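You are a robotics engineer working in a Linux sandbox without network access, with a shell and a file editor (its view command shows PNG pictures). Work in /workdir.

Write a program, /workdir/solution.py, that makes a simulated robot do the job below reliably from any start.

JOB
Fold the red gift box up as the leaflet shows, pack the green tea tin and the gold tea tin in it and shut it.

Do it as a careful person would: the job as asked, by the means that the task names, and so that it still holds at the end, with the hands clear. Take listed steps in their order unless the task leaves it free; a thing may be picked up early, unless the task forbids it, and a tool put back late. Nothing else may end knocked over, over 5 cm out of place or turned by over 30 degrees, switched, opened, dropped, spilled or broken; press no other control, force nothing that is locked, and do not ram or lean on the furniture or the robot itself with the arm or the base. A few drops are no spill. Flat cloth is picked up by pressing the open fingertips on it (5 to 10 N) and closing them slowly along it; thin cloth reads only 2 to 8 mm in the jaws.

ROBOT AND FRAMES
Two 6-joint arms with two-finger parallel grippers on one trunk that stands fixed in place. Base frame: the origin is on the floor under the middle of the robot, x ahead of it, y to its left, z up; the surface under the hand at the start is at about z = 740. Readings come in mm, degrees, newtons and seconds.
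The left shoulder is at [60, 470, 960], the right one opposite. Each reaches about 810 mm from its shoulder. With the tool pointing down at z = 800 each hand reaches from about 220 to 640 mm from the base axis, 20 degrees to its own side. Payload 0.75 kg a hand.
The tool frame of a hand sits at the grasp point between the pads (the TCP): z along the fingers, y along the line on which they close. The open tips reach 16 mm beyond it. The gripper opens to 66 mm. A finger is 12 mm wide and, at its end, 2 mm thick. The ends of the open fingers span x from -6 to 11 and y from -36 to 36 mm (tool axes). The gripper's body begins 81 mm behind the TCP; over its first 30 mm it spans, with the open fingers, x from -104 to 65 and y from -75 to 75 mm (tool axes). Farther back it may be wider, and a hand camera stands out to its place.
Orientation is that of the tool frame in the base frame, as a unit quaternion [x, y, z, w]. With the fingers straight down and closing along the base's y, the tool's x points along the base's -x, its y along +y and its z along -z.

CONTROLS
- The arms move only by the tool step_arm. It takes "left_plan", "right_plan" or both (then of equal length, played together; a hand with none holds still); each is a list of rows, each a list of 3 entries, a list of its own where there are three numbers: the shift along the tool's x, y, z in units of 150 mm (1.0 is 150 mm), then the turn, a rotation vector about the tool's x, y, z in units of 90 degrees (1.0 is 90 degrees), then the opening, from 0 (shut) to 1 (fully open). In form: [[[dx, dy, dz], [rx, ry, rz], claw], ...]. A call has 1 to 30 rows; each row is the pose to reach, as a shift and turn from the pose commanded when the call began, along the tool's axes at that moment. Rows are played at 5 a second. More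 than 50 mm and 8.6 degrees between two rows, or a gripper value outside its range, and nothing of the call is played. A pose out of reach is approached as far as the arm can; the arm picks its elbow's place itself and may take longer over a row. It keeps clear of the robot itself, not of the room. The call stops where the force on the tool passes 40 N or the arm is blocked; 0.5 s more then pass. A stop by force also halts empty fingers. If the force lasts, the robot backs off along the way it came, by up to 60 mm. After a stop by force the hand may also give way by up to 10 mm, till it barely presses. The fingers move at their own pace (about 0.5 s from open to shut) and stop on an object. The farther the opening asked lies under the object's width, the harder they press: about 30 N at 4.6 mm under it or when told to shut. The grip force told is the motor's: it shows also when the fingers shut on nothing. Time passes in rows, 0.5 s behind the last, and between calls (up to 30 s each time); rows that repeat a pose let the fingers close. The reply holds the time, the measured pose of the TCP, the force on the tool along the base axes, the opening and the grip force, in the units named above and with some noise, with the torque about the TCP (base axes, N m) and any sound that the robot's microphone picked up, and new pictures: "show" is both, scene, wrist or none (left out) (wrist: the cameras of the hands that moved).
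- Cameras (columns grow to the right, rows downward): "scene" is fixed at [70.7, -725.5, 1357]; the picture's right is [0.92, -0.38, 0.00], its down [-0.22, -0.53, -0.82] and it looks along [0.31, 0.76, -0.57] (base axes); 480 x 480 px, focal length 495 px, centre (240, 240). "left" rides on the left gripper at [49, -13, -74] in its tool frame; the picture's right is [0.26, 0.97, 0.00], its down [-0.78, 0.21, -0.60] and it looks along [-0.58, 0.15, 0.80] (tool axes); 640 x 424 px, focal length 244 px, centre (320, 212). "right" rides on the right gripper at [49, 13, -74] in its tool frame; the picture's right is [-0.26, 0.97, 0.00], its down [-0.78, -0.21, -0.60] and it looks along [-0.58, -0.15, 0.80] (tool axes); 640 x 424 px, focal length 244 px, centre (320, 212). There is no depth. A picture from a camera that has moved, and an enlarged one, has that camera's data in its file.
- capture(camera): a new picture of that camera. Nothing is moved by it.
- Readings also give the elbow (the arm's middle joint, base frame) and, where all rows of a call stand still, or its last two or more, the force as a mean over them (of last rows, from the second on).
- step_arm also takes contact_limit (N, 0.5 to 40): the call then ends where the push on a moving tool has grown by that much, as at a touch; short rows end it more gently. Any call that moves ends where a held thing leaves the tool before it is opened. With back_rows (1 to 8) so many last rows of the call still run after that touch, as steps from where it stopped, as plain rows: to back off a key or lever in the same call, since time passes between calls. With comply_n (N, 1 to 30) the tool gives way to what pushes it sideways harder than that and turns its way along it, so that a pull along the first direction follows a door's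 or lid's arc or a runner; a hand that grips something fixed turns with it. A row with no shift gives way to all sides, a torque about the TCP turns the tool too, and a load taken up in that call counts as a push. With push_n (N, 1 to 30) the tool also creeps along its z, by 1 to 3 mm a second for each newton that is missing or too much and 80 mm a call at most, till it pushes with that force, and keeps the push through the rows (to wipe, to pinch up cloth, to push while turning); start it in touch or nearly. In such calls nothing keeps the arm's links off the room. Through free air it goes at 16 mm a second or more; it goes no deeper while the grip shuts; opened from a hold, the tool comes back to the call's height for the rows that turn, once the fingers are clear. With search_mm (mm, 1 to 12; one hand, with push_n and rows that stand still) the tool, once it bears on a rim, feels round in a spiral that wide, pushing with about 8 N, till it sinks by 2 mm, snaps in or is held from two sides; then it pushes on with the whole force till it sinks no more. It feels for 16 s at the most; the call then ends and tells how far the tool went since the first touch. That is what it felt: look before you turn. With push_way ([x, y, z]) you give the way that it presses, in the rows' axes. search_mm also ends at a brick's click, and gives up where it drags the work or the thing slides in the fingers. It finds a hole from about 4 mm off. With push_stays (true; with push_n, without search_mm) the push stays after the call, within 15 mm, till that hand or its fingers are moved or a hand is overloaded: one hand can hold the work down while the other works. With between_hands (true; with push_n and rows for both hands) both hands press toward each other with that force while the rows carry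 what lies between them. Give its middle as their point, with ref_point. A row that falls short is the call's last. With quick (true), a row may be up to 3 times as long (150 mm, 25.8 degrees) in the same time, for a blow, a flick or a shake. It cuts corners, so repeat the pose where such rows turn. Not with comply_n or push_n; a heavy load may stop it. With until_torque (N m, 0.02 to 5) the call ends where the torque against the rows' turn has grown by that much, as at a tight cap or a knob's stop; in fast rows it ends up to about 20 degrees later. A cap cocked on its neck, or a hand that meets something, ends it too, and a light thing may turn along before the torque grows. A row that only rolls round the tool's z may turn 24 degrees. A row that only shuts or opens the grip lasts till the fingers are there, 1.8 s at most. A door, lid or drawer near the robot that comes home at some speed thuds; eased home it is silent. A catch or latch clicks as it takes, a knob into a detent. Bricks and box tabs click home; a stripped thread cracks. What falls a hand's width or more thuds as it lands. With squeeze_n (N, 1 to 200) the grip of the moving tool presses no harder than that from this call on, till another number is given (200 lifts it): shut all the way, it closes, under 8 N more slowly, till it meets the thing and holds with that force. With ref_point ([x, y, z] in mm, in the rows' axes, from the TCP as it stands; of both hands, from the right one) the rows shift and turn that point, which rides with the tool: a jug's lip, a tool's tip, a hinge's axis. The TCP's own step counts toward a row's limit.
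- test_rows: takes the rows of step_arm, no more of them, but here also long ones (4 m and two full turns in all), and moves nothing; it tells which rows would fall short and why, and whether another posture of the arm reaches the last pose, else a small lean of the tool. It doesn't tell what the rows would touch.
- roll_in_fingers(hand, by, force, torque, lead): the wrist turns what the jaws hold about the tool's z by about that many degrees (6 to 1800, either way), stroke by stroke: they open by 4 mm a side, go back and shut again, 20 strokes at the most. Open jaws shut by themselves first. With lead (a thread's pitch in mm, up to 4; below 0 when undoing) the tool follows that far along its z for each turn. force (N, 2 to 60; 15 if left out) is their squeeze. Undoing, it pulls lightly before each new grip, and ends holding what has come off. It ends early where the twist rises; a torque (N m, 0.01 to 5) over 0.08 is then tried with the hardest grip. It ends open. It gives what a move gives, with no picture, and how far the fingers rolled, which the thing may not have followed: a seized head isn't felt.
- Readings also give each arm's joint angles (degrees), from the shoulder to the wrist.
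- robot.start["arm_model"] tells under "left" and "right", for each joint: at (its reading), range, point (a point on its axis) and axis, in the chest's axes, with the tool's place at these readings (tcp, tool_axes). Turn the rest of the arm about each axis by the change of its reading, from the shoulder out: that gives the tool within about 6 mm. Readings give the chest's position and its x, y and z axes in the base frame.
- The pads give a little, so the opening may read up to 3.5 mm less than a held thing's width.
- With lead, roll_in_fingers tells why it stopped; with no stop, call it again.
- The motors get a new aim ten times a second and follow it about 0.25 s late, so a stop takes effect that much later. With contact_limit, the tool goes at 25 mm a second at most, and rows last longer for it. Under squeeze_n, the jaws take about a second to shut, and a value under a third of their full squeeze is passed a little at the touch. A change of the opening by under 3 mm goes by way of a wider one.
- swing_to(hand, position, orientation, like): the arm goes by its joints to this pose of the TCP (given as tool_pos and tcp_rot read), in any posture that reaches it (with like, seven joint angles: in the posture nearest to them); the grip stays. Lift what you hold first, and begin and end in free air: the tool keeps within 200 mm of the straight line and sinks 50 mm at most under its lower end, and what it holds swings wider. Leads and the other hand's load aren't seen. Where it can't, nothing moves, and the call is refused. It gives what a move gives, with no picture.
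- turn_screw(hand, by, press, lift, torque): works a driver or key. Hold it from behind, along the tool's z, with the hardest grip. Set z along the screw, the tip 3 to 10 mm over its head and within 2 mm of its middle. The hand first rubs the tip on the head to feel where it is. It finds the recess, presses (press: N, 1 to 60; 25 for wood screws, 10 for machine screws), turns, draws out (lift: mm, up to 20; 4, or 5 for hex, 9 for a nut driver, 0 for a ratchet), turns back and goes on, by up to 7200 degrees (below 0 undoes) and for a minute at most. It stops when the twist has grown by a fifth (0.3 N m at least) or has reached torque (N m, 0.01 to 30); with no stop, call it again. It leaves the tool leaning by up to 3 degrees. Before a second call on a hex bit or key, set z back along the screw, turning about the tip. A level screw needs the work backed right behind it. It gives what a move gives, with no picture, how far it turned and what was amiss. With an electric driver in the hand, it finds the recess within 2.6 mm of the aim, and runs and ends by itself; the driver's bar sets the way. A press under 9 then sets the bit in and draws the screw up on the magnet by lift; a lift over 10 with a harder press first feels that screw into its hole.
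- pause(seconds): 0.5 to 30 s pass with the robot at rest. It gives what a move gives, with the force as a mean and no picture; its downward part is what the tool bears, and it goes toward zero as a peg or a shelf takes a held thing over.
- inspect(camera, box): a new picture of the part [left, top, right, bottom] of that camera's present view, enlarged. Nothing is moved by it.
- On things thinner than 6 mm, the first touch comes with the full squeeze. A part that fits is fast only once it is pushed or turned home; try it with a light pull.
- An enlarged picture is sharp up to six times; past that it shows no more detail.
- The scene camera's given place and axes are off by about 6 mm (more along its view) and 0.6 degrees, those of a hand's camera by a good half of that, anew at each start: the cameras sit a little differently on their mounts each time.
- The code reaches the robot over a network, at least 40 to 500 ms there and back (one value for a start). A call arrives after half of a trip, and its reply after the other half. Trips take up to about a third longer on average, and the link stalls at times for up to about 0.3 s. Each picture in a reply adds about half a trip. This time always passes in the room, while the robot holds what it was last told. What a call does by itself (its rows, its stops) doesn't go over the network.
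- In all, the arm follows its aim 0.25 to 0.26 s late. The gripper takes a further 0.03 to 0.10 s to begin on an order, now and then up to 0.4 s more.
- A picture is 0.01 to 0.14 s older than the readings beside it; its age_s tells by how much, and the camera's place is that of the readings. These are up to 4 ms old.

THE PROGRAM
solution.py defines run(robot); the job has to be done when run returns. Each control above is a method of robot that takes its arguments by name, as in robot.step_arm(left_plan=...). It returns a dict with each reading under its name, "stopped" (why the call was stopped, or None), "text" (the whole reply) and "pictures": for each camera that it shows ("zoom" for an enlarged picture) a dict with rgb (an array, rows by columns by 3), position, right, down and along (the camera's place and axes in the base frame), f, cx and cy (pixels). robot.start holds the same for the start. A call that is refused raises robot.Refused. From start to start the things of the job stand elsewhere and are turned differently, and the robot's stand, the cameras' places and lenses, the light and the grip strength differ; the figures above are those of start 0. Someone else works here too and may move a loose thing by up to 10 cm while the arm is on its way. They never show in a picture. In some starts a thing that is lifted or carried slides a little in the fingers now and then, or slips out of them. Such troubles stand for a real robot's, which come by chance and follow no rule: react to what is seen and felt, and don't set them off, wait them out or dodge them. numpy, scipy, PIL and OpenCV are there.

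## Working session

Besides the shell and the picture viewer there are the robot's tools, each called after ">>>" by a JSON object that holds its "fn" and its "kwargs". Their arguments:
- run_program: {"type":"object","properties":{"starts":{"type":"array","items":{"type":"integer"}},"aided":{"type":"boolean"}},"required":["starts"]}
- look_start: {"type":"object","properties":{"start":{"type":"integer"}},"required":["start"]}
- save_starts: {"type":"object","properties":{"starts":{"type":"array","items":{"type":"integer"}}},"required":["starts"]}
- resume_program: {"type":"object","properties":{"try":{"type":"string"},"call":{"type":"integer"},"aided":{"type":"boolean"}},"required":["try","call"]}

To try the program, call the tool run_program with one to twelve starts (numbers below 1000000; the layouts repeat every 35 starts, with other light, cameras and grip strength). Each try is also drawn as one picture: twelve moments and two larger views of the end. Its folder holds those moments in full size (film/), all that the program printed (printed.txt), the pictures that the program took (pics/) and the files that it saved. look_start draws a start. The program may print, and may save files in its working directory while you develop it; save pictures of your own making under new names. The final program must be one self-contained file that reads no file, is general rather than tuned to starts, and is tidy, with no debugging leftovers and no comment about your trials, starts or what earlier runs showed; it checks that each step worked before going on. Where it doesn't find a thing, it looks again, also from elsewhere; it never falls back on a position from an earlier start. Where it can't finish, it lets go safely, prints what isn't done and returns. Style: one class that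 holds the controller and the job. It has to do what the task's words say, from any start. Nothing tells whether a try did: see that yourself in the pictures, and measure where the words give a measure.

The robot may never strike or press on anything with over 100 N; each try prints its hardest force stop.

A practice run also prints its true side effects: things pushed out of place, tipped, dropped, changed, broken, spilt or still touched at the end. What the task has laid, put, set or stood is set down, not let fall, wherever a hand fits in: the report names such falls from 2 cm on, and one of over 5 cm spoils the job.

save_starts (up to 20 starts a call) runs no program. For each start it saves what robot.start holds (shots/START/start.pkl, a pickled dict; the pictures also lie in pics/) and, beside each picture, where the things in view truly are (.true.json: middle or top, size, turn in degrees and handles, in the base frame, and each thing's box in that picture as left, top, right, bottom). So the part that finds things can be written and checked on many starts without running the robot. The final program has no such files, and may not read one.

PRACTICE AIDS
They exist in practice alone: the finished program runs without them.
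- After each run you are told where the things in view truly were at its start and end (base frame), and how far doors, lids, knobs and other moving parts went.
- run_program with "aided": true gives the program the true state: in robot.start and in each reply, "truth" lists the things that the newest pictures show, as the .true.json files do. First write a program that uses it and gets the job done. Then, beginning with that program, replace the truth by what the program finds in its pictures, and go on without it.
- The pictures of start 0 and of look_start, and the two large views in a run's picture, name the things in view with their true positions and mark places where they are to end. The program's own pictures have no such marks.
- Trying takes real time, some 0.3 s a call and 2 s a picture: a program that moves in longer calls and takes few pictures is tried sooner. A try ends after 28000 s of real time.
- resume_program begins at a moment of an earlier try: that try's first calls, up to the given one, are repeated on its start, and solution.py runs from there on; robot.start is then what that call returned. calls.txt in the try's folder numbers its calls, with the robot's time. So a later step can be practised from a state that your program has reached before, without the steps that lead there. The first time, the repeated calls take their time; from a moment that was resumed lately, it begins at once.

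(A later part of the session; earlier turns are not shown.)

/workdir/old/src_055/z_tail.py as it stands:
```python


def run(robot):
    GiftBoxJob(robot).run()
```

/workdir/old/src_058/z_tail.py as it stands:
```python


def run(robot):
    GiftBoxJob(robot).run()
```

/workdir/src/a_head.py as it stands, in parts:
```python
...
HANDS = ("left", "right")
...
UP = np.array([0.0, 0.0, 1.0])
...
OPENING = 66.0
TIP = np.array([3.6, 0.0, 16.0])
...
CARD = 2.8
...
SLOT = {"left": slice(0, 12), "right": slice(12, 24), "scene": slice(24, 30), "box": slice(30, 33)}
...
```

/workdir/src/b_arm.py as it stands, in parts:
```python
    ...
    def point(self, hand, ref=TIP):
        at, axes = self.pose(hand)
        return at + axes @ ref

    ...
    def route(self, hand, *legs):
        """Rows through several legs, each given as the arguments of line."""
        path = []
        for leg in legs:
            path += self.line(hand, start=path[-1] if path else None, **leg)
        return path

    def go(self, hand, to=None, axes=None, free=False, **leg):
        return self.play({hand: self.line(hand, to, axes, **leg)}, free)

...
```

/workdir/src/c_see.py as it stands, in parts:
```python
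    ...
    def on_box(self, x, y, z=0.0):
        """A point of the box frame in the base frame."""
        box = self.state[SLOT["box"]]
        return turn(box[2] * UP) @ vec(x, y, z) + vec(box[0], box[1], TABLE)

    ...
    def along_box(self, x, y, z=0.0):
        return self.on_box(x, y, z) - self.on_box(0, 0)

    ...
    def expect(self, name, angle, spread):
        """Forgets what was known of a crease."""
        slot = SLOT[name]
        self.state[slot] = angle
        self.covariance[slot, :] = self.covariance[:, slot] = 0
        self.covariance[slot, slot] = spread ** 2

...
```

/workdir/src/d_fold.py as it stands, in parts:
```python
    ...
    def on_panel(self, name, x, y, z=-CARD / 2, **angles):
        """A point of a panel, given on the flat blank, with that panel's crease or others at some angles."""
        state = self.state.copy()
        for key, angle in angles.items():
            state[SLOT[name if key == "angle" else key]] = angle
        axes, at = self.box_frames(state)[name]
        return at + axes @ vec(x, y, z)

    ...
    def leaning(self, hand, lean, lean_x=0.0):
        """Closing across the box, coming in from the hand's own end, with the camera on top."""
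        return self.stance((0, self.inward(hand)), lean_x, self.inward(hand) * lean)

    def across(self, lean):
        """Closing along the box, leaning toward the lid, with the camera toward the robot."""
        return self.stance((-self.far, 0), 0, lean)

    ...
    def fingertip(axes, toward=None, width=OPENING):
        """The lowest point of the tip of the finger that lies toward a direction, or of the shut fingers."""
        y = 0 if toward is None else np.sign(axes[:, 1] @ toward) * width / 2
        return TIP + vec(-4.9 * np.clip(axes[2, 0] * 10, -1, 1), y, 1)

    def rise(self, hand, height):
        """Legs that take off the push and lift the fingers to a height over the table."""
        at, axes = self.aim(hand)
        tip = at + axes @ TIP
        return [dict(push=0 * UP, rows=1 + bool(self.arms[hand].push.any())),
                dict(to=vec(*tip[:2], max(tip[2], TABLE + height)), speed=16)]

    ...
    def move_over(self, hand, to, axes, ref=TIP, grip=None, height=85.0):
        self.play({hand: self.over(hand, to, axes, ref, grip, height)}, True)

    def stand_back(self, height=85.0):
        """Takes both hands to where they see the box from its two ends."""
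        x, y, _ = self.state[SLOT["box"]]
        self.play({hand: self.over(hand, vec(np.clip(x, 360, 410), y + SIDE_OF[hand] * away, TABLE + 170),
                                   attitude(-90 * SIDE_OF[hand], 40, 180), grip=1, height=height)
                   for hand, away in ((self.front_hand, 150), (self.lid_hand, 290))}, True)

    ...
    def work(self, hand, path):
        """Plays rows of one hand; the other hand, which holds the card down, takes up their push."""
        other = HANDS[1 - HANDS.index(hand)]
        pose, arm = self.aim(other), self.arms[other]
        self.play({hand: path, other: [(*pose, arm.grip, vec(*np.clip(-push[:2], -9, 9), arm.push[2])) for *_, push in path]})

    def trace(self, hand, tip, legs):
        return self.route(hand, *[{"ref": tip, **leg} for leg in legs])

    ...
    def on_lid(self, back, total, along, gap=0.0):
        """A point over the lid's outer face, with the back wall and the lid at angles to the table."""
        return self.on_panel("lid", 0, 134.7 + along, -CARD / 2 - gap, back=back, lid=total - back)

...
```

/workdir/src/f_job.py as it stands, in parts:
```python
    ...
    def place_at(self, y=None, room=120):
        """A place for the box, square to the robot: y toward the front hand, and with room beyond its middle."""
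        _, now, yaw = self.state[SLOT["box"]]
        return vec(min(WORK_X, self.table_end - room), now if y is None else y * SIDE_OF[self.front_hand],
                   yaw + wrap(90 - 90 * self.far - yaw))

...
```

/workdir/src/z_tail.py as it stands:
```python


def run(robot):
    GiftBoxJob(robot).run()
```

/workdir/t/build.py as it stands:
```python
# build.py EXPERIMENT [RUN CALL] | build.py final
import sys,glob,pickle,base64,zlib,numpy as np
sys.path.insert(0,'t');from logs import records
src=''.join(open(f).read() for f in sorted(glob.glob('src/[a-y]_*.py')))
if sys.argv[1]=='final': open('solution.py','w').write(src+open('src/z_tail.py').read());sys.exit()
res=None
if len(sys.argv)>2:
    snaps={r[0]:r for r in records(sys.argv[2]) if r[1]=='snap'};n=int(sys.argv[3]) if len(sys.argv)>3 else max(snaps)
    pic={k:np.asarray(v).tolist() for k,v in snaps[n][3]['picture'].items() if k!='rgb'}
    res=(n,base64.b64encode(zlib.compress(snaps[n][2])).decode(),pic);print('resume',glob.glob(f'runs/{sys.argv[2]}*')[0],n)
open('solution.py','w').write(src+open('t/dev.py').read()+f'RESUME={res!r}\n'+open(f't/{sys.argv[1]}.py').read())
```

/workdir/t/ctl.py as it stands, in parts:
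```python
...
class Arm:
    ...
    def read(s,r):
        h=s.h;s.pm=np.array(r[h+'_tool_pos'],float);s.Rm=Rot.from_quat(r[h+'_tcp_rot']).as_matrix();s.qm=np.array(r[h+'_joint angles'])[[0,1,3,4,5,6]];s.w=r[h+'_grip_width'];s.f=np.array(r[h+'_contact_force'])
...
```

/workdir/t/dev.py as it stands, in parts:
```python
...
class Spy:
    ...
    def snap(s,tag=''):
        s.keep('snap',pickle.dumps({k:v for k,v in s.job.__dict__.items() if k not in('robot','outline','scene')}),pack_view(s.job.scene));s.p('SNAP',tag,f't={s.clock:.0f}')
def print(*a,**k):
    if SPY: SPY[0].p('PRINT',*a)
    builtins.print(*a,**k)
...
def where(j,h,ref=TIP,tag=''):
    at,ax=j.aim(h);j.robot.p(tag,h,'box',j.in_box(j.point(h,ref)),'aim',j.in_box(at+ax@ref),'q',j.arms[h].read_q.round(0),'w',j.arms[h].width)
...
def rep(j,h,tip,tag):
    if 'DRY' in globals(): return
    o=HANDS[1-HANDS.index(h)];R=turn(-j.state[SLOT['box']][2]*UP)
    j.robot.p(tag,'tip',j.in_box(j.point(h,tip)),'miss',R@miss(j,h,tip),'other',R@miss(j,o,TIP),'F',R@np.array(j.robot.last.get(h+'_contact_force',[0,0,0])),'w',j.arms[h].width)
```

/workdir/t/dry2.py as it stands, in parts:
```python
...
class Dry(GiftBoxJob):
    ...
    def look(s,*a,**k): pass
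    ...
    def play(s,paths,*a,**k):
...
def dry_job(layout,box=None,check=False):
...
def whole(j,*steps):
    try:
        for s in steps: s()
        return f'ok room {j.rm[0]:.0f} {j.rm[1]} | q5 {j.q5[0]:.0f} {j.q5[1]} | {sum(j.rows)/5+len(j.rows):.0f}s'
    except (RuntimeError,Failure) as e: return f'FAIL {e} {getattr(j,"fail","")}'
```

```bash
cd /workdir && for s in 22 9 20 25; do echo == $s; awk '/SNAP shut the lid #0/{f=1} f' runs/059_start$s/out.txt | cut -c1-230; done; sed -n 305,345p runs/059_start22/calls.txt | cut -c1-200
```

```text
== 22
[310] SNAP shut the lid #0 t=828
[319]    T [392.0, -3.0, 177.0, 0] s+=90 s-=91 be+=90 be-=92 front=90 top=81 inner=98 back=90 lid=57 w+=99 w-=103 flap=60 | err [4.7 6.2 1.1] be+=4 top=-3
[330]    T [393.0, 16.0, 178.0, 0] s+=90 s-=91 fe+=90 fe-=90 front=90 top=81 inner=98 back=50 lid=41 w+=99 w-=103 flap=63 | err [4.6 5.5 0. ] top=-3 back=38 lid=-38 flap=46
[330]    VISION MISS ['lid', 'flap', 'back']
[330] SNAP shut the lid #1 t=893
[339]    T [393.0, 14.0, 178.0, 0] s+=90 s-=91 be+=89 be-=89 front=90 top=81 inner=98 back=86 lid=65 w+=99 w-=103 flap=63 | err [4.5 6.6 0.6] be+=6 be-=3 top=-3 lid=-3 flap=46
[339]    VISION MISS ['flap']
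[350]    T [392.0, 16.0, 178.0, 0] s+=90 s-=91 fe+=90 fe-=90 front=90 top=81 inner=98 back=88 lid=94 w+=98 w-=102 flap=86 | err [5.  5.7 0.8] top=-3 back=23
[350]    VISION MISS ['back']
[350] PRINT The box is folded, packed and shut.
[350] SNAP end t=957
[350] cpu 57.452719241
== 9
[271] SNAP shut the lid #0 t=754
[281]    T [411.0, 1.0, 2.0, 0] s+=89 s-=91 be+=93 be-=91 front=90 top=81 inner=98 back=90 lid=59 w+=103 w-=99 flap=58 | err [-6.7  1.  -0.2] top=-3 inner=3
[292]    T [412.0, -18.0, 1.0, 0] s+=89 s-=91 fe+=90 fe-=90 front=90 top=81 inner=98 back=49 lid=40 w+=103 w-=99 flap=60 | err [-6.7  0.6  0.2] top=-3 inner=3 back=14 lid=-11 flap=26
[292]    VISION MISS ['flap', 'back']
[292] SNAP shut the lid #1 t=820
[301]    T [412.0, -15.0, 1.0, 0] s+=89 s-=91 be+=93 be-=91 front=90 top=81 inner=98 back=88 lid=63 w+=103 w-=99 flap=60 | err [-6.6  0.4 -0.1] top=-3 inner=3 flap=26
[301]    VISION MISS ['flap']
[312]    T [413.0, -17.0, 1.0, 0] s+=90 s-=91 fe+=90 fe-=90 front=90 top=81 inner=98 back=88 lid=94 w+=102 w-=99 flap=86 | err [-6.6  1.2  0.2] top=-3 inner=3
[312] PRINT The box is folded, packed and shut.
[312] SNAP end t=884
[312] cpu 48.213536359
== 20
[349] SNAP shut the lid #0 t=1016
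[358]    T [405.0, -5.0, 178.0, 0] s+=90 s-=91 fe+=90 fe-=90 be+=91 be-=93 front=90 top=80 inner=99 back=90 lid=57 w+=100 w-=103 flap=66 | err [5.4 5.6 0.1] 
[369]    T [406.0, 15.0, 178.0, 0] s+=90 s-=91 fe+=90 fe-=90 front=90 top=81 inner=99 lid=39 w+=100 w-=103 flap=66 | err [5.5 4.2 0.4] flap=182
[369]    VISION MISS ['flap']
[369] SNAP shut the lid #1 t=1086
[378]    T [406.0, 12.0, 178.0, 0] s+=90 s-=91 fe+=90 fe-=90 be+=91 be-=93 front=90 top=81 inner=98 back=88 lid=62 w+=100 w-=103 flap=66 | err [6.1 6.4 0.3] back=3 lid=-4 flap=183
[378]    VISION MISS ['flap']
[389]    T [408.0, 30.0, 178.0, 0] s+=90 s-=91 fe+=90 fe-=90 front=90 top=81 inner=98 lid=42 w+=100 w-=103 flap=66 | err [5.3 4.8 0.4] inner=3 lid=-31 flap=182
[389]    VISION MISS ['lid', 'flap']
[389] SNAP shut the lid #2 t=1158
[398]    T [408.0, 27.0, 179.0, 0] s+=90 s-=91 fe+=90 fe-=90 be+=89 be-=90 front=90 top=81 inner=98 back=86 lid=66 w+=100 w-=103 flap=66 | err [ 5.   5.3 -0.2] be+=4 inner=3 back=4 lid=-5 flap=182
[398]    VISION MISS ['flap']
[409]    T [412.0, 44.0, 178.0, 0] s+=90 s-=91 fe+=90 fe-=90 front=90 top=81 inner=98 lid=44 w+=99 w-=103 flap=66 | err [ 5.5  5.1 -0.2] inner=3 lid=-29 flap=57
[409]    VISION MISS ['lid', 'flap']
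[409] SNAP shut the lid #2 t=1229
[418]    T [412.0, 42.0, 178.0, 0] s+=90 s-=91 fe-=90 be+=90 be-=90 front=90 top=81 inner=98 back=86 lid=65 w+=99 w-=103 flap=66 | err [ 5.3  4.8 -0.1] be+=4 inner=3 back=4 lid=-5 flap=58
[418]    VISION MISS ['flap']
[429]    T [415.0, 42.0, 179.0, 0] s+=90 s-=91 fe+=90 fe-=90 front=90 top=81 inner=98 back=88 lid=91 w+=99 w-=103 flap=89 | err [5.3 5.5 0.5] inner=3
[429] PRINT The box is folded, packed and shut.
[429] SNAP end t=1298
[429] cpu 67.266757572
== 25
[304] SNAP shut the lid #0 t=811
[313]    T [409.0, -3.0, 178.0, 0] s+=90 s-=91 fe-=90 be+=90 be-=92 front=90 top=82 inner=97 back=90 lid=59 w+=99 w-=103 flap=64 | err [-0.8  4.4  0.4] be+=5 be-=4 top=-4 inner=4
[324]    T [409.0, -2.0, 178.0, 0] s+=90 s-=91 fe+=90 fe-=90 front=90 top=82 inner=97 lid=94 w+=99 w-=102 flap=86 | err [-0.2  4.   0.3] top=-4 inner=4
[324] PRINT The box is folded, packed and shut.
[324] SNAP end t=874
[324] cpu 48.041624844
305 818.9 s inspect
306 825.9 s step_arm
307 828.4 s step_arm
308 828.6 s capture
309 828.9 s capture
310 829.3 s inspect
311 832.7 s step_arm
312 834.2 s step_arm
313 840.5 s step_arm
314 842.7 s step_arm
315 844.2 s step_arm
316 851.1 s step_arm
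317 855.0 s step_arm
318 855.2 s capture
319 855.6 s inspect
320 859.0 s step_arm
321 862.2 s step_arm
322 869.0 s step_arm
323 871.3 s step_arm
324 882.0 s pause
325 885.3 s step_arm
326 891.9 s step_arm
327 893.4 s step_arm
328 893.5 s capture
329 893.9 s capture
330 894.2 s inspect
331 899.1 s step_arm
332 900.6 s step_arm
333 906.6 s step_arm
334 908.6 s step_arm
335 910.6 s step_arm
336 915.0 s step_arm
337 918.9 s step_arm
338 919.1 s capture
339 919.4 s inspect
340 922.9 s step_arm
341 926.0 s step_arm
342 932.8 s step_arm
343 934.7 s step_arm
344 945.3 s pause
345 948.7 s step_arm
```

```bash
cd /workdir && cat t/x30.py; cat runs/051*/out.txt | cut -c1-250 | tail -40
```

```text
def look2(j,cam): cheat(j,cam);true_box(j)
def true_box(j):
    if 'DRY' not in globals(): j.state[SLOT['box']]=np.array(truth_of(j.robot.last)[0][:3])+[1.5,-2,0]
GiftBoxJob.look=look2
def experiment(j):
    self=j;roles(j);front,rear,tip=j.front_hand,j.lid_hand,TIP+[0,0,1]
    total = self.angle("back") + self.angle("lid")
    def push_flap(total, flap, force=0.0, gap=0.0):
        return dict(to=self.on_panel("flap", 0, 287.7 + 20, -CARD / 2 - 1 - gap, back=90, lid=total - 90, flap=flap),
                    speed=4, push=self.along_box(0, force),ref=tip)
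    def do(*legs):
        j.play({front:j.route(front,*legs)});rep(j,front,tip,'f');cheat(j,front)
    do(dict(push_flap(total, 60, gap=12), speed=12), push_flap(total, 62), push_flap(total + 3, 70))
    self.play({rear: self.route(rear, dict(to=self.point(rear) + self.along_box(0, 15, 12), push=0 * UP, speed=10),
                                dict(to=self.on_box(0, 102, 75), speed=15), dict(to=self.on_box(0, 98, 40), speed=15),
                                dict(to=self.on_box(0, 84, 44), ref=TIP + [-4.9, 0, 1], speed=4))})
    cheat(j,rear);j.robot.snap()
    for T,f,F in((153,85,2),(156,100,3),(160,106,3),(163,106,3),(166,106,3),(169,104,3)):
        do(push_flap(T,f,F))
        if 'DRY' not in globals() and j.angle('back')<70: return
    j.robot.snap()
    do(dict(to=self.on_box(0, -92, 68), push=0 * UP, speed=6), dict(to=self.on_box(0, -92, 110)))
    if 'DRY' not in globals() and j.angle('back')<70: return
    do(dict(to=self.on_box(0, -45, 110)), dict(to=self.on_box(0, -48, 56), speed=5),dict(push=-8 * UP, rows=3))
    self.robot.pause(seconds=12)
    self.play({front: self.route(front, dict(push=0 * UP, rows=3), dict(to=self.on_box(0, -55, 75), speed=5),
                                 dict(to=self.on_box(0, -90, 140))),
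               rear: self.route(rear, dict(rows=8), dict(to=self.on_box(0, 100, 50), speed=5), dict(to=self.on_box(0, 140, 140)))})
    cheat(j,front);j.robot.pause(seconds=20);cheat(j,front)
[172] f tip [  1.  -71.2 111.8] miss [ 1.  -0.2 -0.3] other [ 0.1 -2.1 -0.8] F [ 1.9 -0.7  3.5] w 0.0
[173]    T [394.0, 138.0, -180.0, 0] s+=91 s-=91 be+=94 be-=91 front=90 top=83 inner=96 back=90 lid=63 w+=99 w-=99 flap=64
[175]    T [394.0, 138.0, -180.0, 0] s+=91 s-=91 be+=94 be-=91 front=90 top=83 inner=96 back=90 lid=63 w+=99 w-=99 flap=64
[175] SNAP 
[176] f tip [  1.3 -67.5 108. ] miss [ 1.3 -0.2 -0.3] other [-1.8  1.  -1.7] F [ 6.7 -5.3  3.8] w 0.0
[177]    T [394.0, 138.0, -180.0, 0] s+=91 s-=91 be+=94 be-=91 front=90 top=83 inner=96 back=90 lid=63 w+=99 w-=99 flap=79
[178] f tip [  1.2 -64.5  98.7] miss [1.2 0.9 0.8] other [-1.9  1.  -1.9] F [ 5.3 -5.4  5.9] w 0.0
[179]    T [394.0, 138.0, -180.0, 0] s+=91 s-=91 be+=94 be-=91 front=90 top=83 inner=96 back=90 lid=65 w+=99 w-=99 flap=95
[180] f tip [  1.6 -64.7  87.6] miss [1.5 1.2 0.6] other [-2.1  1.  -1.9] F [ 4.6 -4.   4.7] w 0.0
[181]    T [394.0, 138.0, -179.0, 0] s+=91 s-=91 be+=94 be-=91 front=90 top=83 inner=96 back=90 lid=70 w+=99 w-=99 flap=102
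[182] f tip [  1.9 -66.4  79.9] miss [1.9 1.1 0.6] other [-2.2  0.9 -1.9] F [ 0.8 -2.3  5.4] w 0.0
[183]    T [394.0, 138.0, -179.0, 0] s+=91 s-=91 be+=94 be-=91 front=90 top=83 inner=96 back=90 lid=73 w+=99 w-=99 flap=102
[184] f tip [  1.7 -67.6  71.1] miss [ 1.7  1.  -0.3] other [-2.2  1.1 -1.8] F [ 0.2 -3.1  4.2] w 0.0
[185]    T [394.0, 139.0, -179.0, 0] s+=91 s-=91 be+=94 be-=91 front=90 top=83 inner=96 back=90 lid=76 w+=99 w-=99 flap=102
[186] f tip [  1.7 -68.6  63.2] miss [ 1.7  1.4 -0.4] other [-2.3  1.  -1.8] F [ 0.5 -2.4  4.3] w 0.0
[187]    T [394.0, 139.0, -179.0, 0] s+=91 s-=91 be+=94 be-=91 front=90 top=83 inner=96 back=90 lid=79 w+=99 w-=99 flap=102
[187] SNAP 
[188] f tip [ -1.  -90.3 109.2] miss [-1.   0.9 -0.2] other [-2.   0.6 -1.9] F [ 1.7  0.7 -7.2] w 0.0
[189]    T [395.0, 142.0, -179.0, 0] s+=91 s-=91 be+=92 be-=91 front=90 top=83 inner=96 back=86 lid=80 w+=99 w-=99 flap=93
[190] f tip [  0.7 -47.5  53.2] miss [ 0.6 -0.3 -2.2] other [-2.  -0.2 -2. ] F [-0.5  1.4  9.2] w 0.0
[191]    T [395.0, 142.0, -179.0, 0] s+=91 s-=91 be+=90 be-=90 front=90 top=83 inner=96 back=88 lid=95 w+=99 w-=99 flap=85
[194]    T [395.0, 142.0, -179.0, 0] s+=91 s-=91 be+=90 be-=90 front=90 top=83 inner=96 back=88 lid=95 w+=99 w-=99 flap=85
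[196]    T [395.0, 142.0, -179.0, 0] s+=91 s-=91 be+=90 be-=90 front=90 top=83 inner=96 back=88 lid=95 w+=99 w-=99 flap=85
[196] SNAP end
```

```bash
cd /workdir && mkdir -p old/src_059 && cp src/*.py old/src_059/ && cat > t/x40.py <<'EOF'
def experiment(j):
    self=j;front,rear,tip=j.front_hand,j.lid_hand,TIP+[0,0,1]
    back, lid = self.angle("back"), self.angle("lid")
    upper = self.fingertip(self.across(-60), self.along_box(0, -1), 52);lower=upper*[1,-1,1]
    def push_lid(back, total, along=38, gap=0):
        return dict(to=self.on_lid(back, total, along, gap), speed=5,axes=self.across(np.interp(total, [90, 148], [-62, -42])))
    def push_flap(total, flap, force=0.0, gap=0.0):
        return dict(to=self.on_panel("flap", 0, 307.7, -CARD / 2 - 1 - gap, back=90, lid=total - 90, flap=flap),
                    speed=12 if gap else 4, push=self.along_box(0, force))
    def do(*legs):
        j.play({front:j.trace(front,tip,legs)});rep(j,front,tip,'f');cheat(j,front)
    self.move_over(front, self.on_box(0, -100, 40), self.leaning(front, 40), grip=1)
    self.go(front, self.on_box(0, -83, 40), ref=TIP + [4.9, 0, 1], speed=4)
    self.move_over(rear, self.on_box(0, 270, 90), self.across(-62), upper, 52/OPENING, 140)
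    self.go(rear, self.on_lid(back, back + lid, 38, 15), ref=upper, free=True);cheat(j,front)
    self.work(rear, self.trace(rear, upper, [push_lid(angle, angle + 28) for angle in np.linspace(back, 90, 5)]));rep(j,rear,upper,'r');cheat(j,front)
    self.work(rear, self.trace(rear, upper, [push_lid(90, total, 42) for total in (128, 138, 148)]));rep(j,rear,upper,'r');where(j,rear,lower);cheat(j,rear)
    self.play({front: self.route(front, dict(to=self.on_box(0, -115, 45), push=0 * UP, speed=12),
                                 dict(to=self.on_box(0, -125, 125), axes=self.across(50), grip=0))}, True)
    self.expect("back", 90, 1)
    self.expect("lid", 58, 4)
    self.look(front, shift=2)
    j.robot.snap()
    total, flap = 90 + self.angle("lid"), self.angle("flap")
    do(push_flap(total, flap, gap=12), push_flap(total, flap + 2),push_flap(total + 3, flap + 10))
    do(push_flap(total + 3, 85, 2), push_flap(156, 100, 3))
    do(push_flap(160, 106, 3), push_flap(169, 105, 3))
    do(dict(to=self.on_box(0, -92, 68), push=0 * UP, speed=6), dict(to=self.on_box(0, -92, 110)))
    do(dict(to=self.on_box(0, -45, 110)), dict(to=self.on_box(0, -48, 52), speed=5), dict(push=-5 * UP, rows=3))
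    self.robot.pause(seconds=10)
    self.play({front: self.route(front, *self.rise(front, 100)),
               rear: self.route(rear, dict(rows=8), dict(to=self.point(rear)+self.along_box(0, 25, 15), speed=5))})
    for name, angle in (("back", 88), ("lid", 92), ("flap", 88)):
        self.expect(name, angle, 4)
    self.stand_back();self.look(*HANDS)
EOF
python3 t/build.py x40 059_start22 310
cat > t/q2.py <<'EOF'
exec(open('t/dry2.py').read())
exec(open('t/x40.py').read());DRY=1
cheat=where=lambda *a,**k:None
for L in (22,9):
  for x,y in ((403,0),(390,-15),(415,20),(380,20),(415,-20)):
    j=dry_job(L,check=False);j.table_end=580;j.robot.snap=lambda *a:0
    j.state[30:33]=j.place_at(y);j.state[30]=x
    for n,a in {'side+':90,'side-':90,'front':90,'top':81,'inner':98,'back':42,'lid':24,'wing+':99,'wing-':99,'flap':60,'front ear+':90,'front ear-':90,'back ear+':90,'back ear-':90}.items(): j.state[SLOT[n]]=a
    j.stand_back();j.rm=j.q5=(99,'');j.rows=[]
    print(L,x,y,whole(j,lambda:experiment(j)))
EOF
python3 t/q2.py
```

```text
resume runs/059_start22 310
22 403 0 ok room 31 experiment | q5 35 experiment | 47s
22 390 -15 ok room 32 do<experiment | q5 33 experiment | 47s
22 415 20 ok room 29 experiment | q5 37 experiment | 47s
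22 380 20 ok room 32 experiment | q5 33 experiment | 47s
22 415 -20 ok room 29 do<experiment | q5 35 experiment | 47s
9 403 0 ok room 31 experiment | q5 35 experiment | 47s
9 390 -15 ok room 32 do<experiment | q5 33 experiment | 47s
9 415 20 ok room 29 experiment | q5 37 experiment | 47s
9 380 20 ok room 32 experiment | q5 33 experiment | 47s
9 415 -20 ok room 29 do<experiment | q5 35 experiment | 47s
```

>>> {"fn": "resume_program", "kwargs": {"try": "059_start22", "call": 310, "aided": true}}

```text
start 22: the program ran to its end; ended at 886 s after 28 calls; force stops 0; side effects: none; picture: runs/060_start22/film.png
truly, at the start (base frame, mm): red gift box middle [401.0, 52.0, 741.0], turned 143.0 degrees; green tea tin middle [362.0, 380.0, 750.0], turned 75.0 degrees; red gift box inside top [400.0, 50.0, 743.0], turned 143.0 degrees; gold tea tin middle [417.0, -313.0, 750.0], turned 83.0 degrees; red gift box right front ear middle [376.0, 206.0, 741.0], turned to -0.0 degrees (shut 90.0, open 0.0); red gift box inner wall middle [502.0, 185.0, 741.0], turned to -0.0 degrees (shut 90.0, open 0.0); red gift box wall top middle [485.0, 162.0, 741.0], turned to -0.0 degrees (shut 90.0, open 0.0); red gift box front wall middle [467.0, 138.0, 741.0], turned to -0.0 degrees (shut 90.0, open 0.0); red gift box right side middle [311.0, 120.0, 741.0], turned to 0.0 degrees (shut 90.0, open 0.0); red gift box lid middle [273.0, -116.0, 741.0], turned to -0.0 degrees (shut 90.0, open 0.0); red gift box back wall middle [335.0, -34.0, 741.0], turned to -0.0 degrees (shut 90.0, open 0.0); red gift box right lid wing middle [189.0, -57.0, 741.0], turned to 0.0 degrees (shut 90.0, open 0.0); red gift box right back ear middle [246.0, 35.0, 741.0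], turned to 0.0 degrees (shut 90.0, open 0.0); red gift box left front ear middle [556.0, 69.0, 741.0], turned to -0.0 degrees (shut 90.0, open 0.0); red gift box left lid wing middle [352.0, -181.0, 741.0], turned to 0.0 degrees (shut 90.0, open 0.0); red gift box lid flap middle [213.0, -195.0, 741.0], turned to 0.0 degrees (shut 90.0, open 0.0)
truly, at the end (base frame, mm): red gift box middle [347.0, 29.0, 741.0], turned 143.0 degrees; green tea tin middle [431.0, -14.0, 753.0], turned -1.0 degrees; red gift box inside top [346.0, 28.0, 743.0], turned 143.0 degrees; gold tea tin middle [363.0, -6.0, 753.0], turned -180.0 degrees; red gift box left lid wing middle [298.0, -203.0, 742.0], turned to 0.1 degrees (shut 90.0, open 0.0); red gift box left back ear middle [372.0, -125.0, 742.0], turned to 0.3 degrees (shut 90.0, open 0.0); red gift box right front ear middle [323.0, 184.0, 742.0], turned to 0.1 degrees (shut 90.0, open 0.0); red gift box lid middle [219.0, -138.0, 742.0], turned to -0.0 degrees (shut 90.0, open 0.0); red gift box inner wall middle [449.0, 163.0, 742.0], turned to 0.1 degrees (shut 90.0, open 0.0); red gift box back wall middle [281.0, -57.0, 742.0], turned to 0.0 degrees (shut 90.0, open 0.0); red gift box wall top middle [431.0, 139.0, 742.0], turned to 0.5 degrees (shut 90.0, open 0.0); red gift box left side middle [437.0, -39.0, 741.0], turned to 0.0 degrees (shut 90.0, open 0.0); red gift box front wall middle [413.0, 116.0, 742.0], turned to 0.0 degrees (shut 90.0, open 0.0); red gift box lid flap middle [159.0, -217.0, 741.0], turned to -0.0 degrees (shut 90.0, open 0.0); red gift box right side middle [257.0, 98.0, 742.0], turned to 0.0 degrees (shut 90.0, open 0.0); red gift box right lid wing middle [135.0, -79.0, 742.0], turned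 to 0.1 degrees (shut 90.0, open 0.0)
truly, parts that move: red gift box right front ear turns from 90 (shut) to 0 (open) degrees: -0 at the start, -0 to 0.1 on the way, 0.1 at the end; red gift box inner wall turns from 90 (shut) to 0 (open) degrees: -0 at the start, -0 to 0.5 on the way, 0.1 at the end; red gift box wall top turns from 90 (shut) to 0 (open) degrees: -0 at the start, -0.4 to 0.5 on the way, 0.5 at the end; red gift box front wall turns from 90 (shut) to 0 (open) degrees: -0 at the start, -0.1 to 0.1 on the way, 0 at the end; red gift box right side turns from 90 (shut) to 0 (open) degrees: 0 at the start, 0 to 0.1 on the way, 0 at the end; red gift box lid turns from 90 (shut) to 0 (open) degrees: -0 at the start, -0.1 to 0.1 on the way, -0 at the end; red gift box back wall turns from 90 (shut) to 0 (open) degrees: -0 at the start, -0.2 to 0.1 on the way, 0 at the end; red gift box right lid wing turns from 90 (shut) to 0 (open) degrees: 0 at the start, 0 to 0.1 on the way, 0.1 at the end
```

```bash
cd /workdir; for s in 1 8 2; do echo == $s; cat runs/059_start$s/out.txt | cut -c1-170 | head -42; done
```

```text
== 1
[13]    TIN green [426.0, 444.0, 750.0] -88.0 0 err [2.2 4.  1.2] 
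[13]    TIN gold [410.0, -269.0, 750.0] 138.0 0 err [7.  7.2 0. ] 
[13]    T [364.0, 83.0, 171.0, 0]  | err [4.  3.1 0.1] 
[13]    offsets [-0.8 -0.4  0.3  1.6 -1.1 -1.5] [-0.1 -0.4 -0.   1.9 -1.5  2.5] table end 578.0
[13] SNAP clear the gold tin away #0 t=21
[15]    TIN gold [410.0, -269.0, 750.0] 138.0 0 err [ 5.   3.2 -0.5] 
[20]    TIN gold [411.0, -274.0, 750.0] 138.0 0 err [8.  5.8 0.2] 
[22]    TIN gold [411.0, -274.0, 750.0] 138.0 0 err [5.2 2.8 0. ] 
[26]    T [364.0, 83.0, 171.0, 0]  | err [4.2 1.9 0.2] 
[26] SNAP clear the gold tin away #1 t=46
[28]    TIN gold [411.0, -274.0, 750.0] 138.0 0 err [5.5 2.2 0.2] 
[33]    TIN gold [414.0, -279.0, 750.0] 138.0 0 err None TIN MISS
[35]    TIN gold [414.0, -279.0, 750.0] 138.0 0 err [7.  6.  0.8] 
[37]    TIN gold [414.0, -279.0, 750.0] 138.0 0 err [5.  2.5 0.5] 
[41]    T [364.0, 83.0, 171.0, 0]  | err [4.3 1.7 0.2] 
[41] SNAP clear the gold tin away #2 t=77
[43]    TIN gold [414.0, -279.0, 750.0] 138.0 0 err [5.5 2.8 0.5] 
[48]    TIN gold [417.0, -298.0, 750.0] 138.0 0 err [6.8 5.  0.5] 
[50]    TIN gold [417.0, -298.0, 750.0] 138.0 0 err [5.2 2.  0.5] 
[54]    T [364.0, 83.0, 171.0, 0]  | err [4.4 1.6 0.2] 
[54] SNAP clear the gold tin away #2 t=104
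[56]    TIN gold [417.0, -298.0, 750.0] 138.0 0 err [5.2 2.5 0.5] 
[61]    TIN gold [415.0, -316.0, 750.0] 138.0 0 err [6.8 4.8 0.5] 
[63]    TIN gold [415.0, -316.0, 750.0] 138.0 0 err [5.8 2.2 0.5] 
[67]    T [364.0, 83.0, 171.0, 0]  | err [4.3 1.8 0.2] 
[67] PRINT Giving up: could not clear the gold tin away. Not done: lay the blank out, fold the tray, fold the lid, pack the tins, shut the box.
[68] SNAP end t=133
[68] cpu 11.929252307
== 8
[13]    TIN green [624.0, 340.0, 750.0] -129.0 0 err [5.8 0.  1. ] 
[13]    TIN gold [399.0, -350.0, 750.0] -166.0 0 err None TIN MISS
[16]    TIN gold [399.0, -350.0, 750.0] -166.0 0 err [5.8 0.8 0. ] 
[16]    T [477.0, -16.0, -161.0, 0]  | err [ 3.7 -0.6 -0.2] 
[16]    offsets [-0.  -0.  -0.3  0.2 -0.6 -2.6] [ 1.5 -0.3  0.1 -2.2 -2.5  1.1] table end 578.0
[16] SNAP clear the gold tin away #0 t=24
[18]    TIN gold [399.0, -350.0, 750.0] -166.0 0 err [ 6.8  1.2 -0.2] 
[23]    TIN gold [400.0, -359.0, 750.0] -166.0 0 err [7.8 2.2 0. ] 
[25]    TIN gold [400.0, -359.0, 750.0] -166.0 0 err [7.2 1.8 0. ] 
[29]    T [477.0, -16.0, -161.0, 0]  | err [ 4.5  1.9 -0.2] 
[29] SNAP clear the gold tin away #1 t=46
[31]    TIN gold [400.0, -359.0, 750.0] -166.0 0 err [9.5 2.2 0.2] 
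[36]    TIN gold [401.0, -371.0, 750.0] -166.0 0 err [9.8 2.5 0. ] 
[38]    TIN gold [401.0, -371.0, 750.0] -166.0 0 err [9.8 2.2 0.2] 
[42]    T [477.0, -16.0, -161.0, 0]  | err [ 4.7  2.6 -0.1] 
[42] SNAP clear the gold tin away #2 t=70
[44]    TIN gold [401.0, -371.0, 750.0] -166.0 0 err [10.   2.2  0.2] 
[49]    TIN gold [402.0, -380.0, 750.0] -166.0 0 err [10.8  2.8  0.2] TIN MISS
[51]    TIN gold [402.0, -380.0, 750.0] -166.0 0 err [10.2  2.8  0.2] 
[55]    T [477.0, -16.0, -161.0, 0]  | err [ 4.7  3.1 -0.1] 
[55] SNAP move the box #0 t=94
[65]    T [399.0, 69.0, -179.0, 0]  | err [6.1 2.8 0.4] 
[70]    T [399.0, 69.0, -179.0, 0]  | err [5.9 2.5 0.3] 
[70] SNAP fold a side up #0 t=128
[75]    T [400.0, 69.0, -179.0, 0]  | err [5.1 2.9 0.3] 
[86]    T [400.0, 71.0, -179.0, 0] s-=92 fe-=-29 | err [5.5 1.8 0.4] 
[86] SNAP fold a side up #0 t=178
[91]    T [400.0, 71.0, -179.0, 0] s-=92 fe-=-29 be-=-32 | err [5.9 2.2 0.3] 
[102]    T [402.0, 71.0, -179.0, 0] s+=92 s-=92 fe+=-29 fe-=-29 | err [5.  1.7 0.5] 
[102] SNAP fold the front ears in #0 t=227
[116]    T [401.0, 71.0, -179.0, 0] s+=86 s-=86 fe+=91 fe-=92 | err [5.7 1.9 0.6] 
[116] SNAP fold the back ears in #0 t=283
[119] PRINT Could not fold the back ears in at this try: the right arm does not reach.
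[124]    T [401.0, 70.0, -179.0, 0] s+=86 s-=80 fe+=91 fe-=92 | err [5.5 2.8 0.7] s-=5
[124] SNAP fold the back ears in #1 t=300
[127] PRINT Could not fold the back ears in at this try: the right arm does not reach.
[132]    T [401.0, 71.0, -179.0, 0] s+=86 s-=79 fe+=90 fe-=92 | err [5.1 2.1 0.7] s-=7 fe-=-3
[132] SNAP fold the back ears in #2 t=318
[135] PRINT Could not fold the back ears in at this try: the right arm does not reach.
[140]    T [401.0, 71.0, -179.0, 0] s+=86 s-=79 fe+=90 fe-=92 | err [4.9 2.  0.8] s-=7 fe-=-4
[140] SNAP fold the back ears in #2 t=335
[143] PRINT Could not fold the back ears in at this try: the right arm does not reach.
== 2
[13]    TIN green [386.0, 447.0, 750.0] 95.0 0 err [ 7. -3.  1.] 
[13]    TIN gold [395.0, -309.0, 750.0] -71.0 0 err None TIN MISS
[16]    TIN gold [395.0, -309.0, 750.0] -71.0 0 err [ 0.5 -3.5 -0.8] 
[16]    T [389.0, 148.0, 142.0, 0]  | err [ 4.1 -4.6 -0.5] 
[16]    offsets [-0.8 -0.4  0.2  4.  -2.1 -7.8] [-1.3 -0.5  0.4  1.5  1.   5.8] table end 578.0
[16] SNAP clear the gold tin away #0 t=28
[18]    TIN gold [395.0, -309.0, 750.0] -71.0 0 err [-1.  -4.2 -0.8] 
[23]    TIN gold [394.0, -323.0, 750.0] -71.0 0 err [-1.  -3.8 -0.2] 
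[27]    T [389.0, 148.0, 142.0, 0]  | err [ 3.9 -4.6 -0.5] 
[27] SNAP move the box #0 t=50
[37]    T [401.0, 74.0, 177.0, 0]  | err [ 4.3 -4.9 -0.5] 
[41]    T [399.0, 76.0, -180.0, 0]  | err [ 4.8 -4.7 -0.5] 
[46]    T [398.0, 76.0, -180.0, 0]  | err [ 4.7 -5.1 -0.4] 
[46] SNAP fold a side up #0 t=95
[51]    T [399.0, 78.0, -180.0, 0]  | err [ 4.8 -5.2 -0.5] 
[62]    T [399.0, 78.0, -180.0, 0] s-=92 fe-=-28 | err [ 4.3 -5.3 -0.4] 
[62] SNAP fold a side up #0 t=149
[67]    T [401.0, 80.0, -180.0, 0] s-=92 fe-=-28 be-=-31 | err [ 4.  -5.7 -0.6] 
[78]    T [402.0, 80.0, 180.0, 0] s+=92 s-=92 fe+=-29 fe-=-28 | err [ 4.7 -5.2 -0.8] 
[78] SNAP fold the front ears in #0 t=204
[92]    T [403.0, 82.0, 180.0, 0] s+=83 s-=86 fe+=92 fe-=92 | err [ 4.9 -5.4 -0.9] 
[92] SNAP fold the back ears in #0 t=264
[95] PRINT Could not fold the back ears in at this try: the right arm does not reach.
[100]    T [404.0, 81.0, 180.0, 0] s+=83 s-=82 fe+=92 fe-=92 | err [ 4.2 -5.  -1. ] s-=5
[100] SNAP fold the back ears in #1 t=284
[103] PRINT Could not fold the back ears in at this try: the right arm does not reach.
[108]    T [404.0, 80.0, 180.0, 0] s+=83 s-=82 fe+=92 fe-=92 | err [ 4.4 -5.  -1. ] s-=4
[108] SNAP fold the back ears in #2 t=304
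[111] PRINT Could not fold the back ears in at this try: the right arm does not reach.
[116]    T [404.0, 81.0, 180.0, 0] s+=83 s-=82 fe+=92 fe-=92 | err [ 3.8 -5.7 -1. ] s-=3
[116] SNAP fold the back ears in #2 t=324
[119] PRINT Could not fold the back ears in at this try: the right arm does not reach.
[124]    T [403.0, 81.0, 180.0, 0] s+=83 s-=82 fe+=92 fe-=92 | err [ 4.2 -5.5 -0.9] s-=3
[124] PRINT Giving up: could not fold the back ears in. Not done: fold the tray, fold the lid, pack the tins, shut the box.
[125] SNAP end t=349
[125] cpu 24.849318083
```

```bash
cd /workdir && cat runs/060_start22/out.txt | cut -c1-200 | head -20; head -30 runs/060_start22/calls.txt; head -30 runs/059_start22/calls.txt; head -20 runs/059_start22/out.txt | cut -c1-200
```

```text
[315]    T [347.0, 29.0, 143.0, 0]  | err [ 49.5 -25.8  34.8] s+=91 s-=92 fe+=90 fe-=90 be+=95 be-=92 front=89 top=77 inner=101 back=39 lid=25 w-=103
[315]    VISION MISS ['box', 'front', 'top', 'back ear-', 'inner', 'wing-', 'front ear-', 'front ear+', 'side-', 'side+', 'back', 'lid', 'back ear+']
[316] r tip [-0.7 66.6 88. ] miss [-0.7  1.6 -0.7] other [-2.5  2.1  0.4] F [ 2.   3.  -6.2] w 51.8
[317]    T [347.0, 29.0, 143.0, 0]  | err [ 49.5 -25.8  34.8] s+=91 s-=92 fe+=90 fe-=90 be+=95 be-=92 front=89 top=77 inner=101 back=39 lid=25 w-=103
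[317]    VISION MISS ['box', 'front', 'top', 'back ear-', 'inner', 'side-', 'front ear-', 'front ear+', 'back', 'side+', 'wing-', 'lid', 'back ear+']
[318] r tip [-0.7 48.4 76.4] miss [-0.7  1.7 -1.5] other [-2.5  2.3  0.3] F [7.4 8.6 3.1] w 51.8
[318]  right box [-0.3 87.1 41.6] aim [ 0.  85.4 43.1] q [ 38.  34. 103.  65.  36. -11.] w 51.8
[319]    T [347.0, 29.0, 143.0, 0]  | err [ 49.5 -25.8  34.8] s+=91 s-=92 fe+=90 fe-=90 be+=95 be-=92 front=89 top=77 inner=101 back=39 lid=25 w-=103
[319]    VISION MISS ['box', 'front', 'top', 'back ear-', 'side-', 'inner', 'front ear-', 'front ear+', 'back', 'side+', 'wing-', 'lid', 'back ear+']
[322]    T [347.0, 29.0, 143.0, 0]  | err [-17.4  93.7  57.2] s+=91 s-=92 fe+=90 fe-=90 be+=95 be-=92 front=89 top=77 inner=101 back=90 lid=59 w-=103
[322]    VISION MISS ['box', 'back ear-', 'side-', 'back', 'front', 'top', 'inner', 'front ear+', 'wing-', 'front ear-', 'lid', 'side+', 'back ear+']
[322] SNAP  t=848
[323] f tip [ -0.  -68.3 116. ] miss [-0.   1.4  0.5] other [-1.7  0.4 -1.7] F [-0.7  1.3  4. ] w 0.0
[324]    T [347.0, 29.0, 143.0, 0]  | err [-17.4  93.7  57.2] s+=91 s-=92 fe+=90 fe-=90 be+=95 be-=92 front=89 top=77 inner=101 back=90 lid=59 w-=103
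[324]    VISION MISS ['box', 'back ear-', 'side-', 'front ear+', 'back', 'side+', 'wing-', 'front ear-', 'front', 'top', 'inner', 'lid', 'back ear+']
[325] f tip [ -0.  -63.3  99.5] miss [-0.   2.   1.6] other [-1.7  0.3 -1.8] F [ 0.4 -1.3  3.8] w 0.0
[326]    T [347.0, 29.0, 143.0, 0]  | err [-17.4  93.7  57.2] s+=91 s-=92 fe+=90 fe-=90 be+=95 be-=92 front=89 top=77 inner=101 back=90 lid=59 w-=103
[326]    VISION MISS ['box', 'back ear-', 'side-', 'front ear+', 'back', 'side+', 'front', 'top', 'wing-', 'inner', 'front ear-', 'lid', 'back ear+']
[327] f tip [  0.  -66.4  65.5] miss [-0.   3.2  2. ] other [-1.9  0.1 -2. ] F [-0.1  2.   4.7] w 0.0
[328]    T [347.0, 29.0, 143.0, 0]  | err [-17.4  93.7  57.2] s+=91 s-=92 fe+=90 fe-=90 be+=95 be-=92 front=89 top=77 inner=101 back=90 lid=59 w-=103
1 3.0 s step_arm
2 3.2 s capture
3 4.8 s capture
4 9.7 s step_arm
5 9.8 s capture
6 10.2 s capture
7 15.7 s step_arm
8 16.7 s step_arm
9 16.9 s capture
10 17.4 s capture
11 22.3 s step_arm
12 22.4 s capture
13 22.8 s capture
14 25.6 s step_arm
15 25.8 s capture
16 26.1 s capture
17 31.4 s step_arm
18 33.0 s step_arm
19 38.1 s step_arm
20 39.7 s step_arm
21 43.9 s step_arm
22 44.0 s capture
23 44.3 s capture
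24 44.7 s inspect
25 48.1 s step_arm
26 48.3 s capture
27 48.6 s capture
28 49.0 s inspect
29 51.9 s step_arm
30 52.0 s capture
1 3.0 s step_arm
2 3.2 s capture
3 4.8 s capture
4 9.7 s step_arm
5 9.8 s capture
6 10.3 s capture
7 16.0 s step_arm
8 17.1 s step_arm
9 17.3 s capture
10 17.8 s capture
11 22.7 s step_arm
12 22.9 s capture
13 23.2 s capture
14 26.0 s step_arm
15 26.2 s capture
16 26.6 s capture
17 31.9 s step_arm
18 33.6 s step_arm
19 38.7 s step_arm
20 40.4 s step_arm
21 44.6 s step_arm
22 44.8 s capture
23 45.2 s capture
24 45.5 s inspect
25 48.9 s step_arm
26 49.1 s capture
27 49.5 s capture
28 49.8 s inspect
29 52.9 s step_arm
30 53.1 s capture
[13]    TIN green [362.0, 380.0, 750.0] 75.0 0 err None TIN MISS
[13]    TIN gold [417.0, -313.0, 750.0] 83.0 0 err None TIN MISS
[16]    TIN green [362.0, 380.0, 750.0] 75.0 0 err [2.  6.2 0.2] 
[16]    TIN gold [417.0, -313.0, 750.0] 83.0 0 err [9.2 4.5 0.5] 
[16]    T [401.0, 52.0, 143.0, 0]  | err [3.5 4.7 0.1] 
[16]    offsets [ 0.6  0.3 -0.3 -3.3  0.2 -2.1] [-0.4 -0.4  0.3  3.1 -2.6 -4.8] table end 512.0
[16] SNAP move the box #0 t=26
[24]    T [374.0, 67.0, 166.0, 0]  | err [3.9 4.5 0.1] 
[28]    T [367.0, 64.0, 173.0, 0]  | err [3.1 5.2 0.8] 
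[32]    T [351.0, 67.0, 180.0, 0]  | err [2.7 5.2 0.3] 
[37]    T [383.0, 128.0, -147.0, 0]  | err [0.4 5.  0.5] 
[37] SNAP move the box #1 t=63
[47]    T [362.0, 64.0, -177.0, 0]  | err [1.9 5.1 0.6] 
[51]    T [358.0, 65.0, -179.0, 0]  | err [2.3 4.9 0.9] 
[56]    T [358.0, 65.0, -179.0, 0]  | err [2.2 4.8 0.8] 
[56] SNAP fold a side up #0 t=104
[61]    T [358.0, 66.0, -179.0, 0]  | err [2.  4.9 0.9] 
[72]    T [359.0, 67.0, -178.0, 0] s-=92 fe-=-28 | err [1.5 4.8 0. ] 
[72] SNAP move the box #0 t=155
[82]    T [394.0, 65.0, 180.0, 0] s-=92 fe-=-28 be-=-31 | err [1.7 5.6 0.3] 
```

View /workdir/runs/060_start22/film.png

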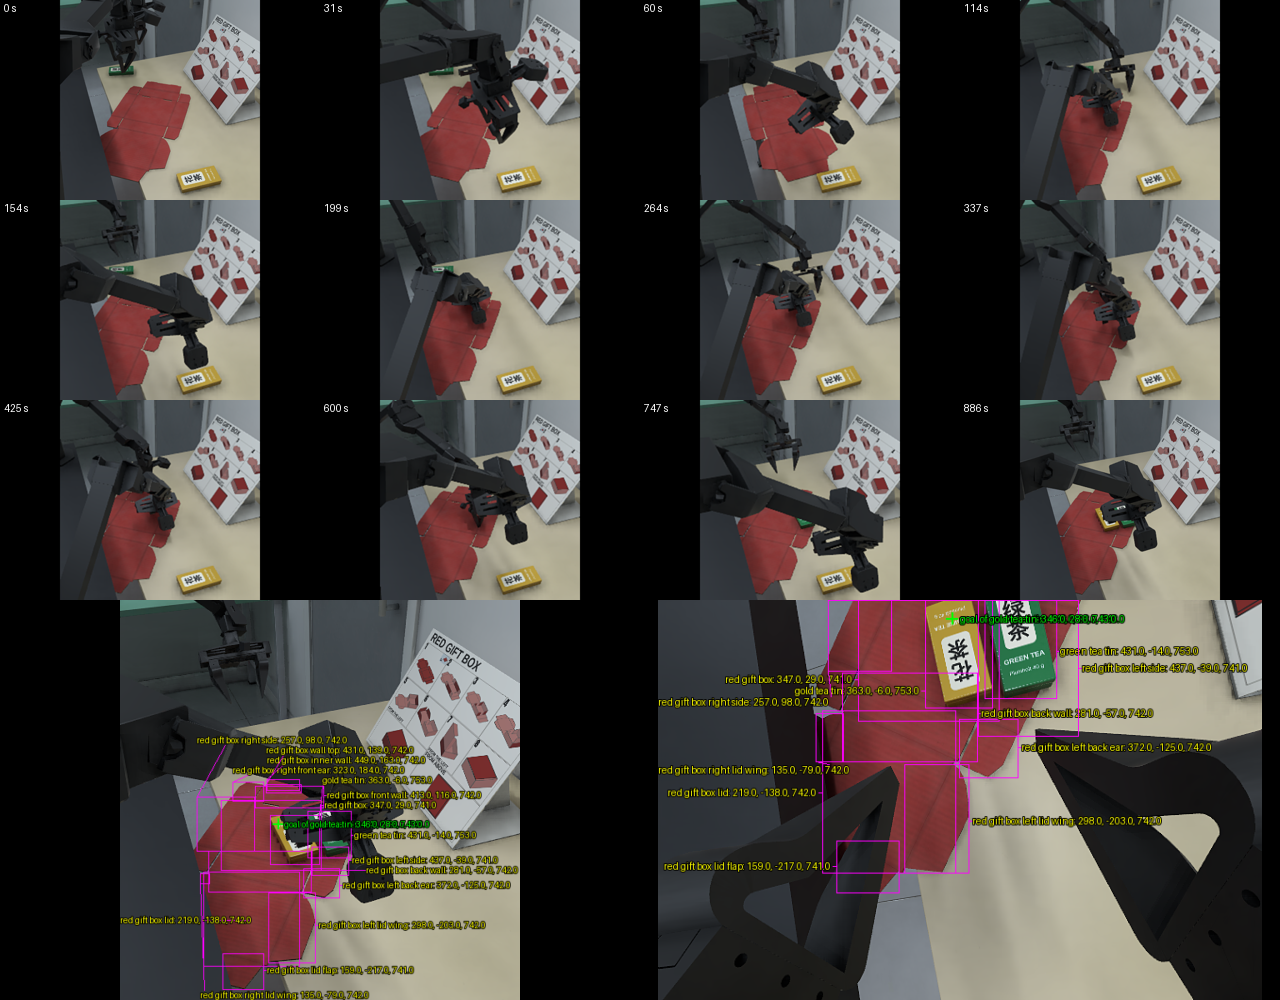

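```bash
cd /workdir && grep -E " T |TIN" runs/059_start9/out.txt | cut -c1-60 | awk 'NR%2==0' | head -40; python3 t/build.py x40 059_start9 271
```

```text
[12]    TIN gold [394.0, -279.0, 750.0] 65.0 0 err None TIN 
[15]    T [441.0, 14.0, -6.0, 0]  | err [-6.7 -1.5  0.5] 
[22]    TIN gold [395.0, -301.0, 750.0] 65.0 0 err [-5.2  0.
[36]    T [408.0, -1.0, -1.0, 0]  | err [-6.6  0.1  0.4] 
[46]    T [408.0, -1.0, -1.0, 0]  | err [-6.6 -0.3  0.5] 
[62]    T [408.0, -2.0, -1.0, 0] s+=92 fe+=-28 be+=-31 | err
[87]    T [409.0, -3.0, -1.0, 0] s+=85 s-=86 fe+=93 fe-=92 |
[111]    T [408.0, -2.0, -1.0, 0] s+=92 s-=92 fe+=93 fe-=92 
[129]    T [411.0, -3.0, -1.0, 0] s+=91 s-=91 fe+=90 fe-=90 
[142]    T [407.0, -135.0, 0.0, 0] s+=91 s-=91 be+=93 be-=91
[152]    T [407.0, -135.0, 0.0, 0] s+=91 s-=91 be+=93 be-=91
[169]    T [409.0, -135.0, 0.0, 0] s+=91 s-=91 fe+=90 fe-=90
[185]    T [409.0, -135.0, 0.0, 0] s+=91 s-=91 fe+=90 fe-=90
[199]    T [410.0, -133.0, -1.0, 0] s+=91 s-=91 fe+=90 fe-=9
[218]    T [410.0, -134.0, -1.0, 0] s+=91 s-=91 fe+=90 fe-=9
[228]    TIN green [540.0, 417.0, 750.0] -119.0 0 err [-6.  
[244]    T [406.0, -1.0, 1.0, 0] s+=91 s-=91 fe+=90 fe-=90 b
[249]    T [406.0, -1.0, 1.0, 0] s+=91 s-=91 fe+=90 fe-=90 f
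[253]    TIN gold [395.0, -301.0, 750.0] 65.0 0 err [ 0.5 -2
[266]    TIN green [371.0, 10.0, 753.0] 179.0 0 err [-7.5  5
[271]    T [411.0, -1.0, 2.0, 0] s+=89 s-=91 fe+=90 fe-=90 f
[292]    T [412.0, -18.0, 1.0, 0] s+=89 s-=91 fe+=90 fe-=90 
[312]    T [413.0, -17.0, 1.0, 0] s+=90 s-=91 fe+=90 fe-=90 
resume runs/059_start9 271
```

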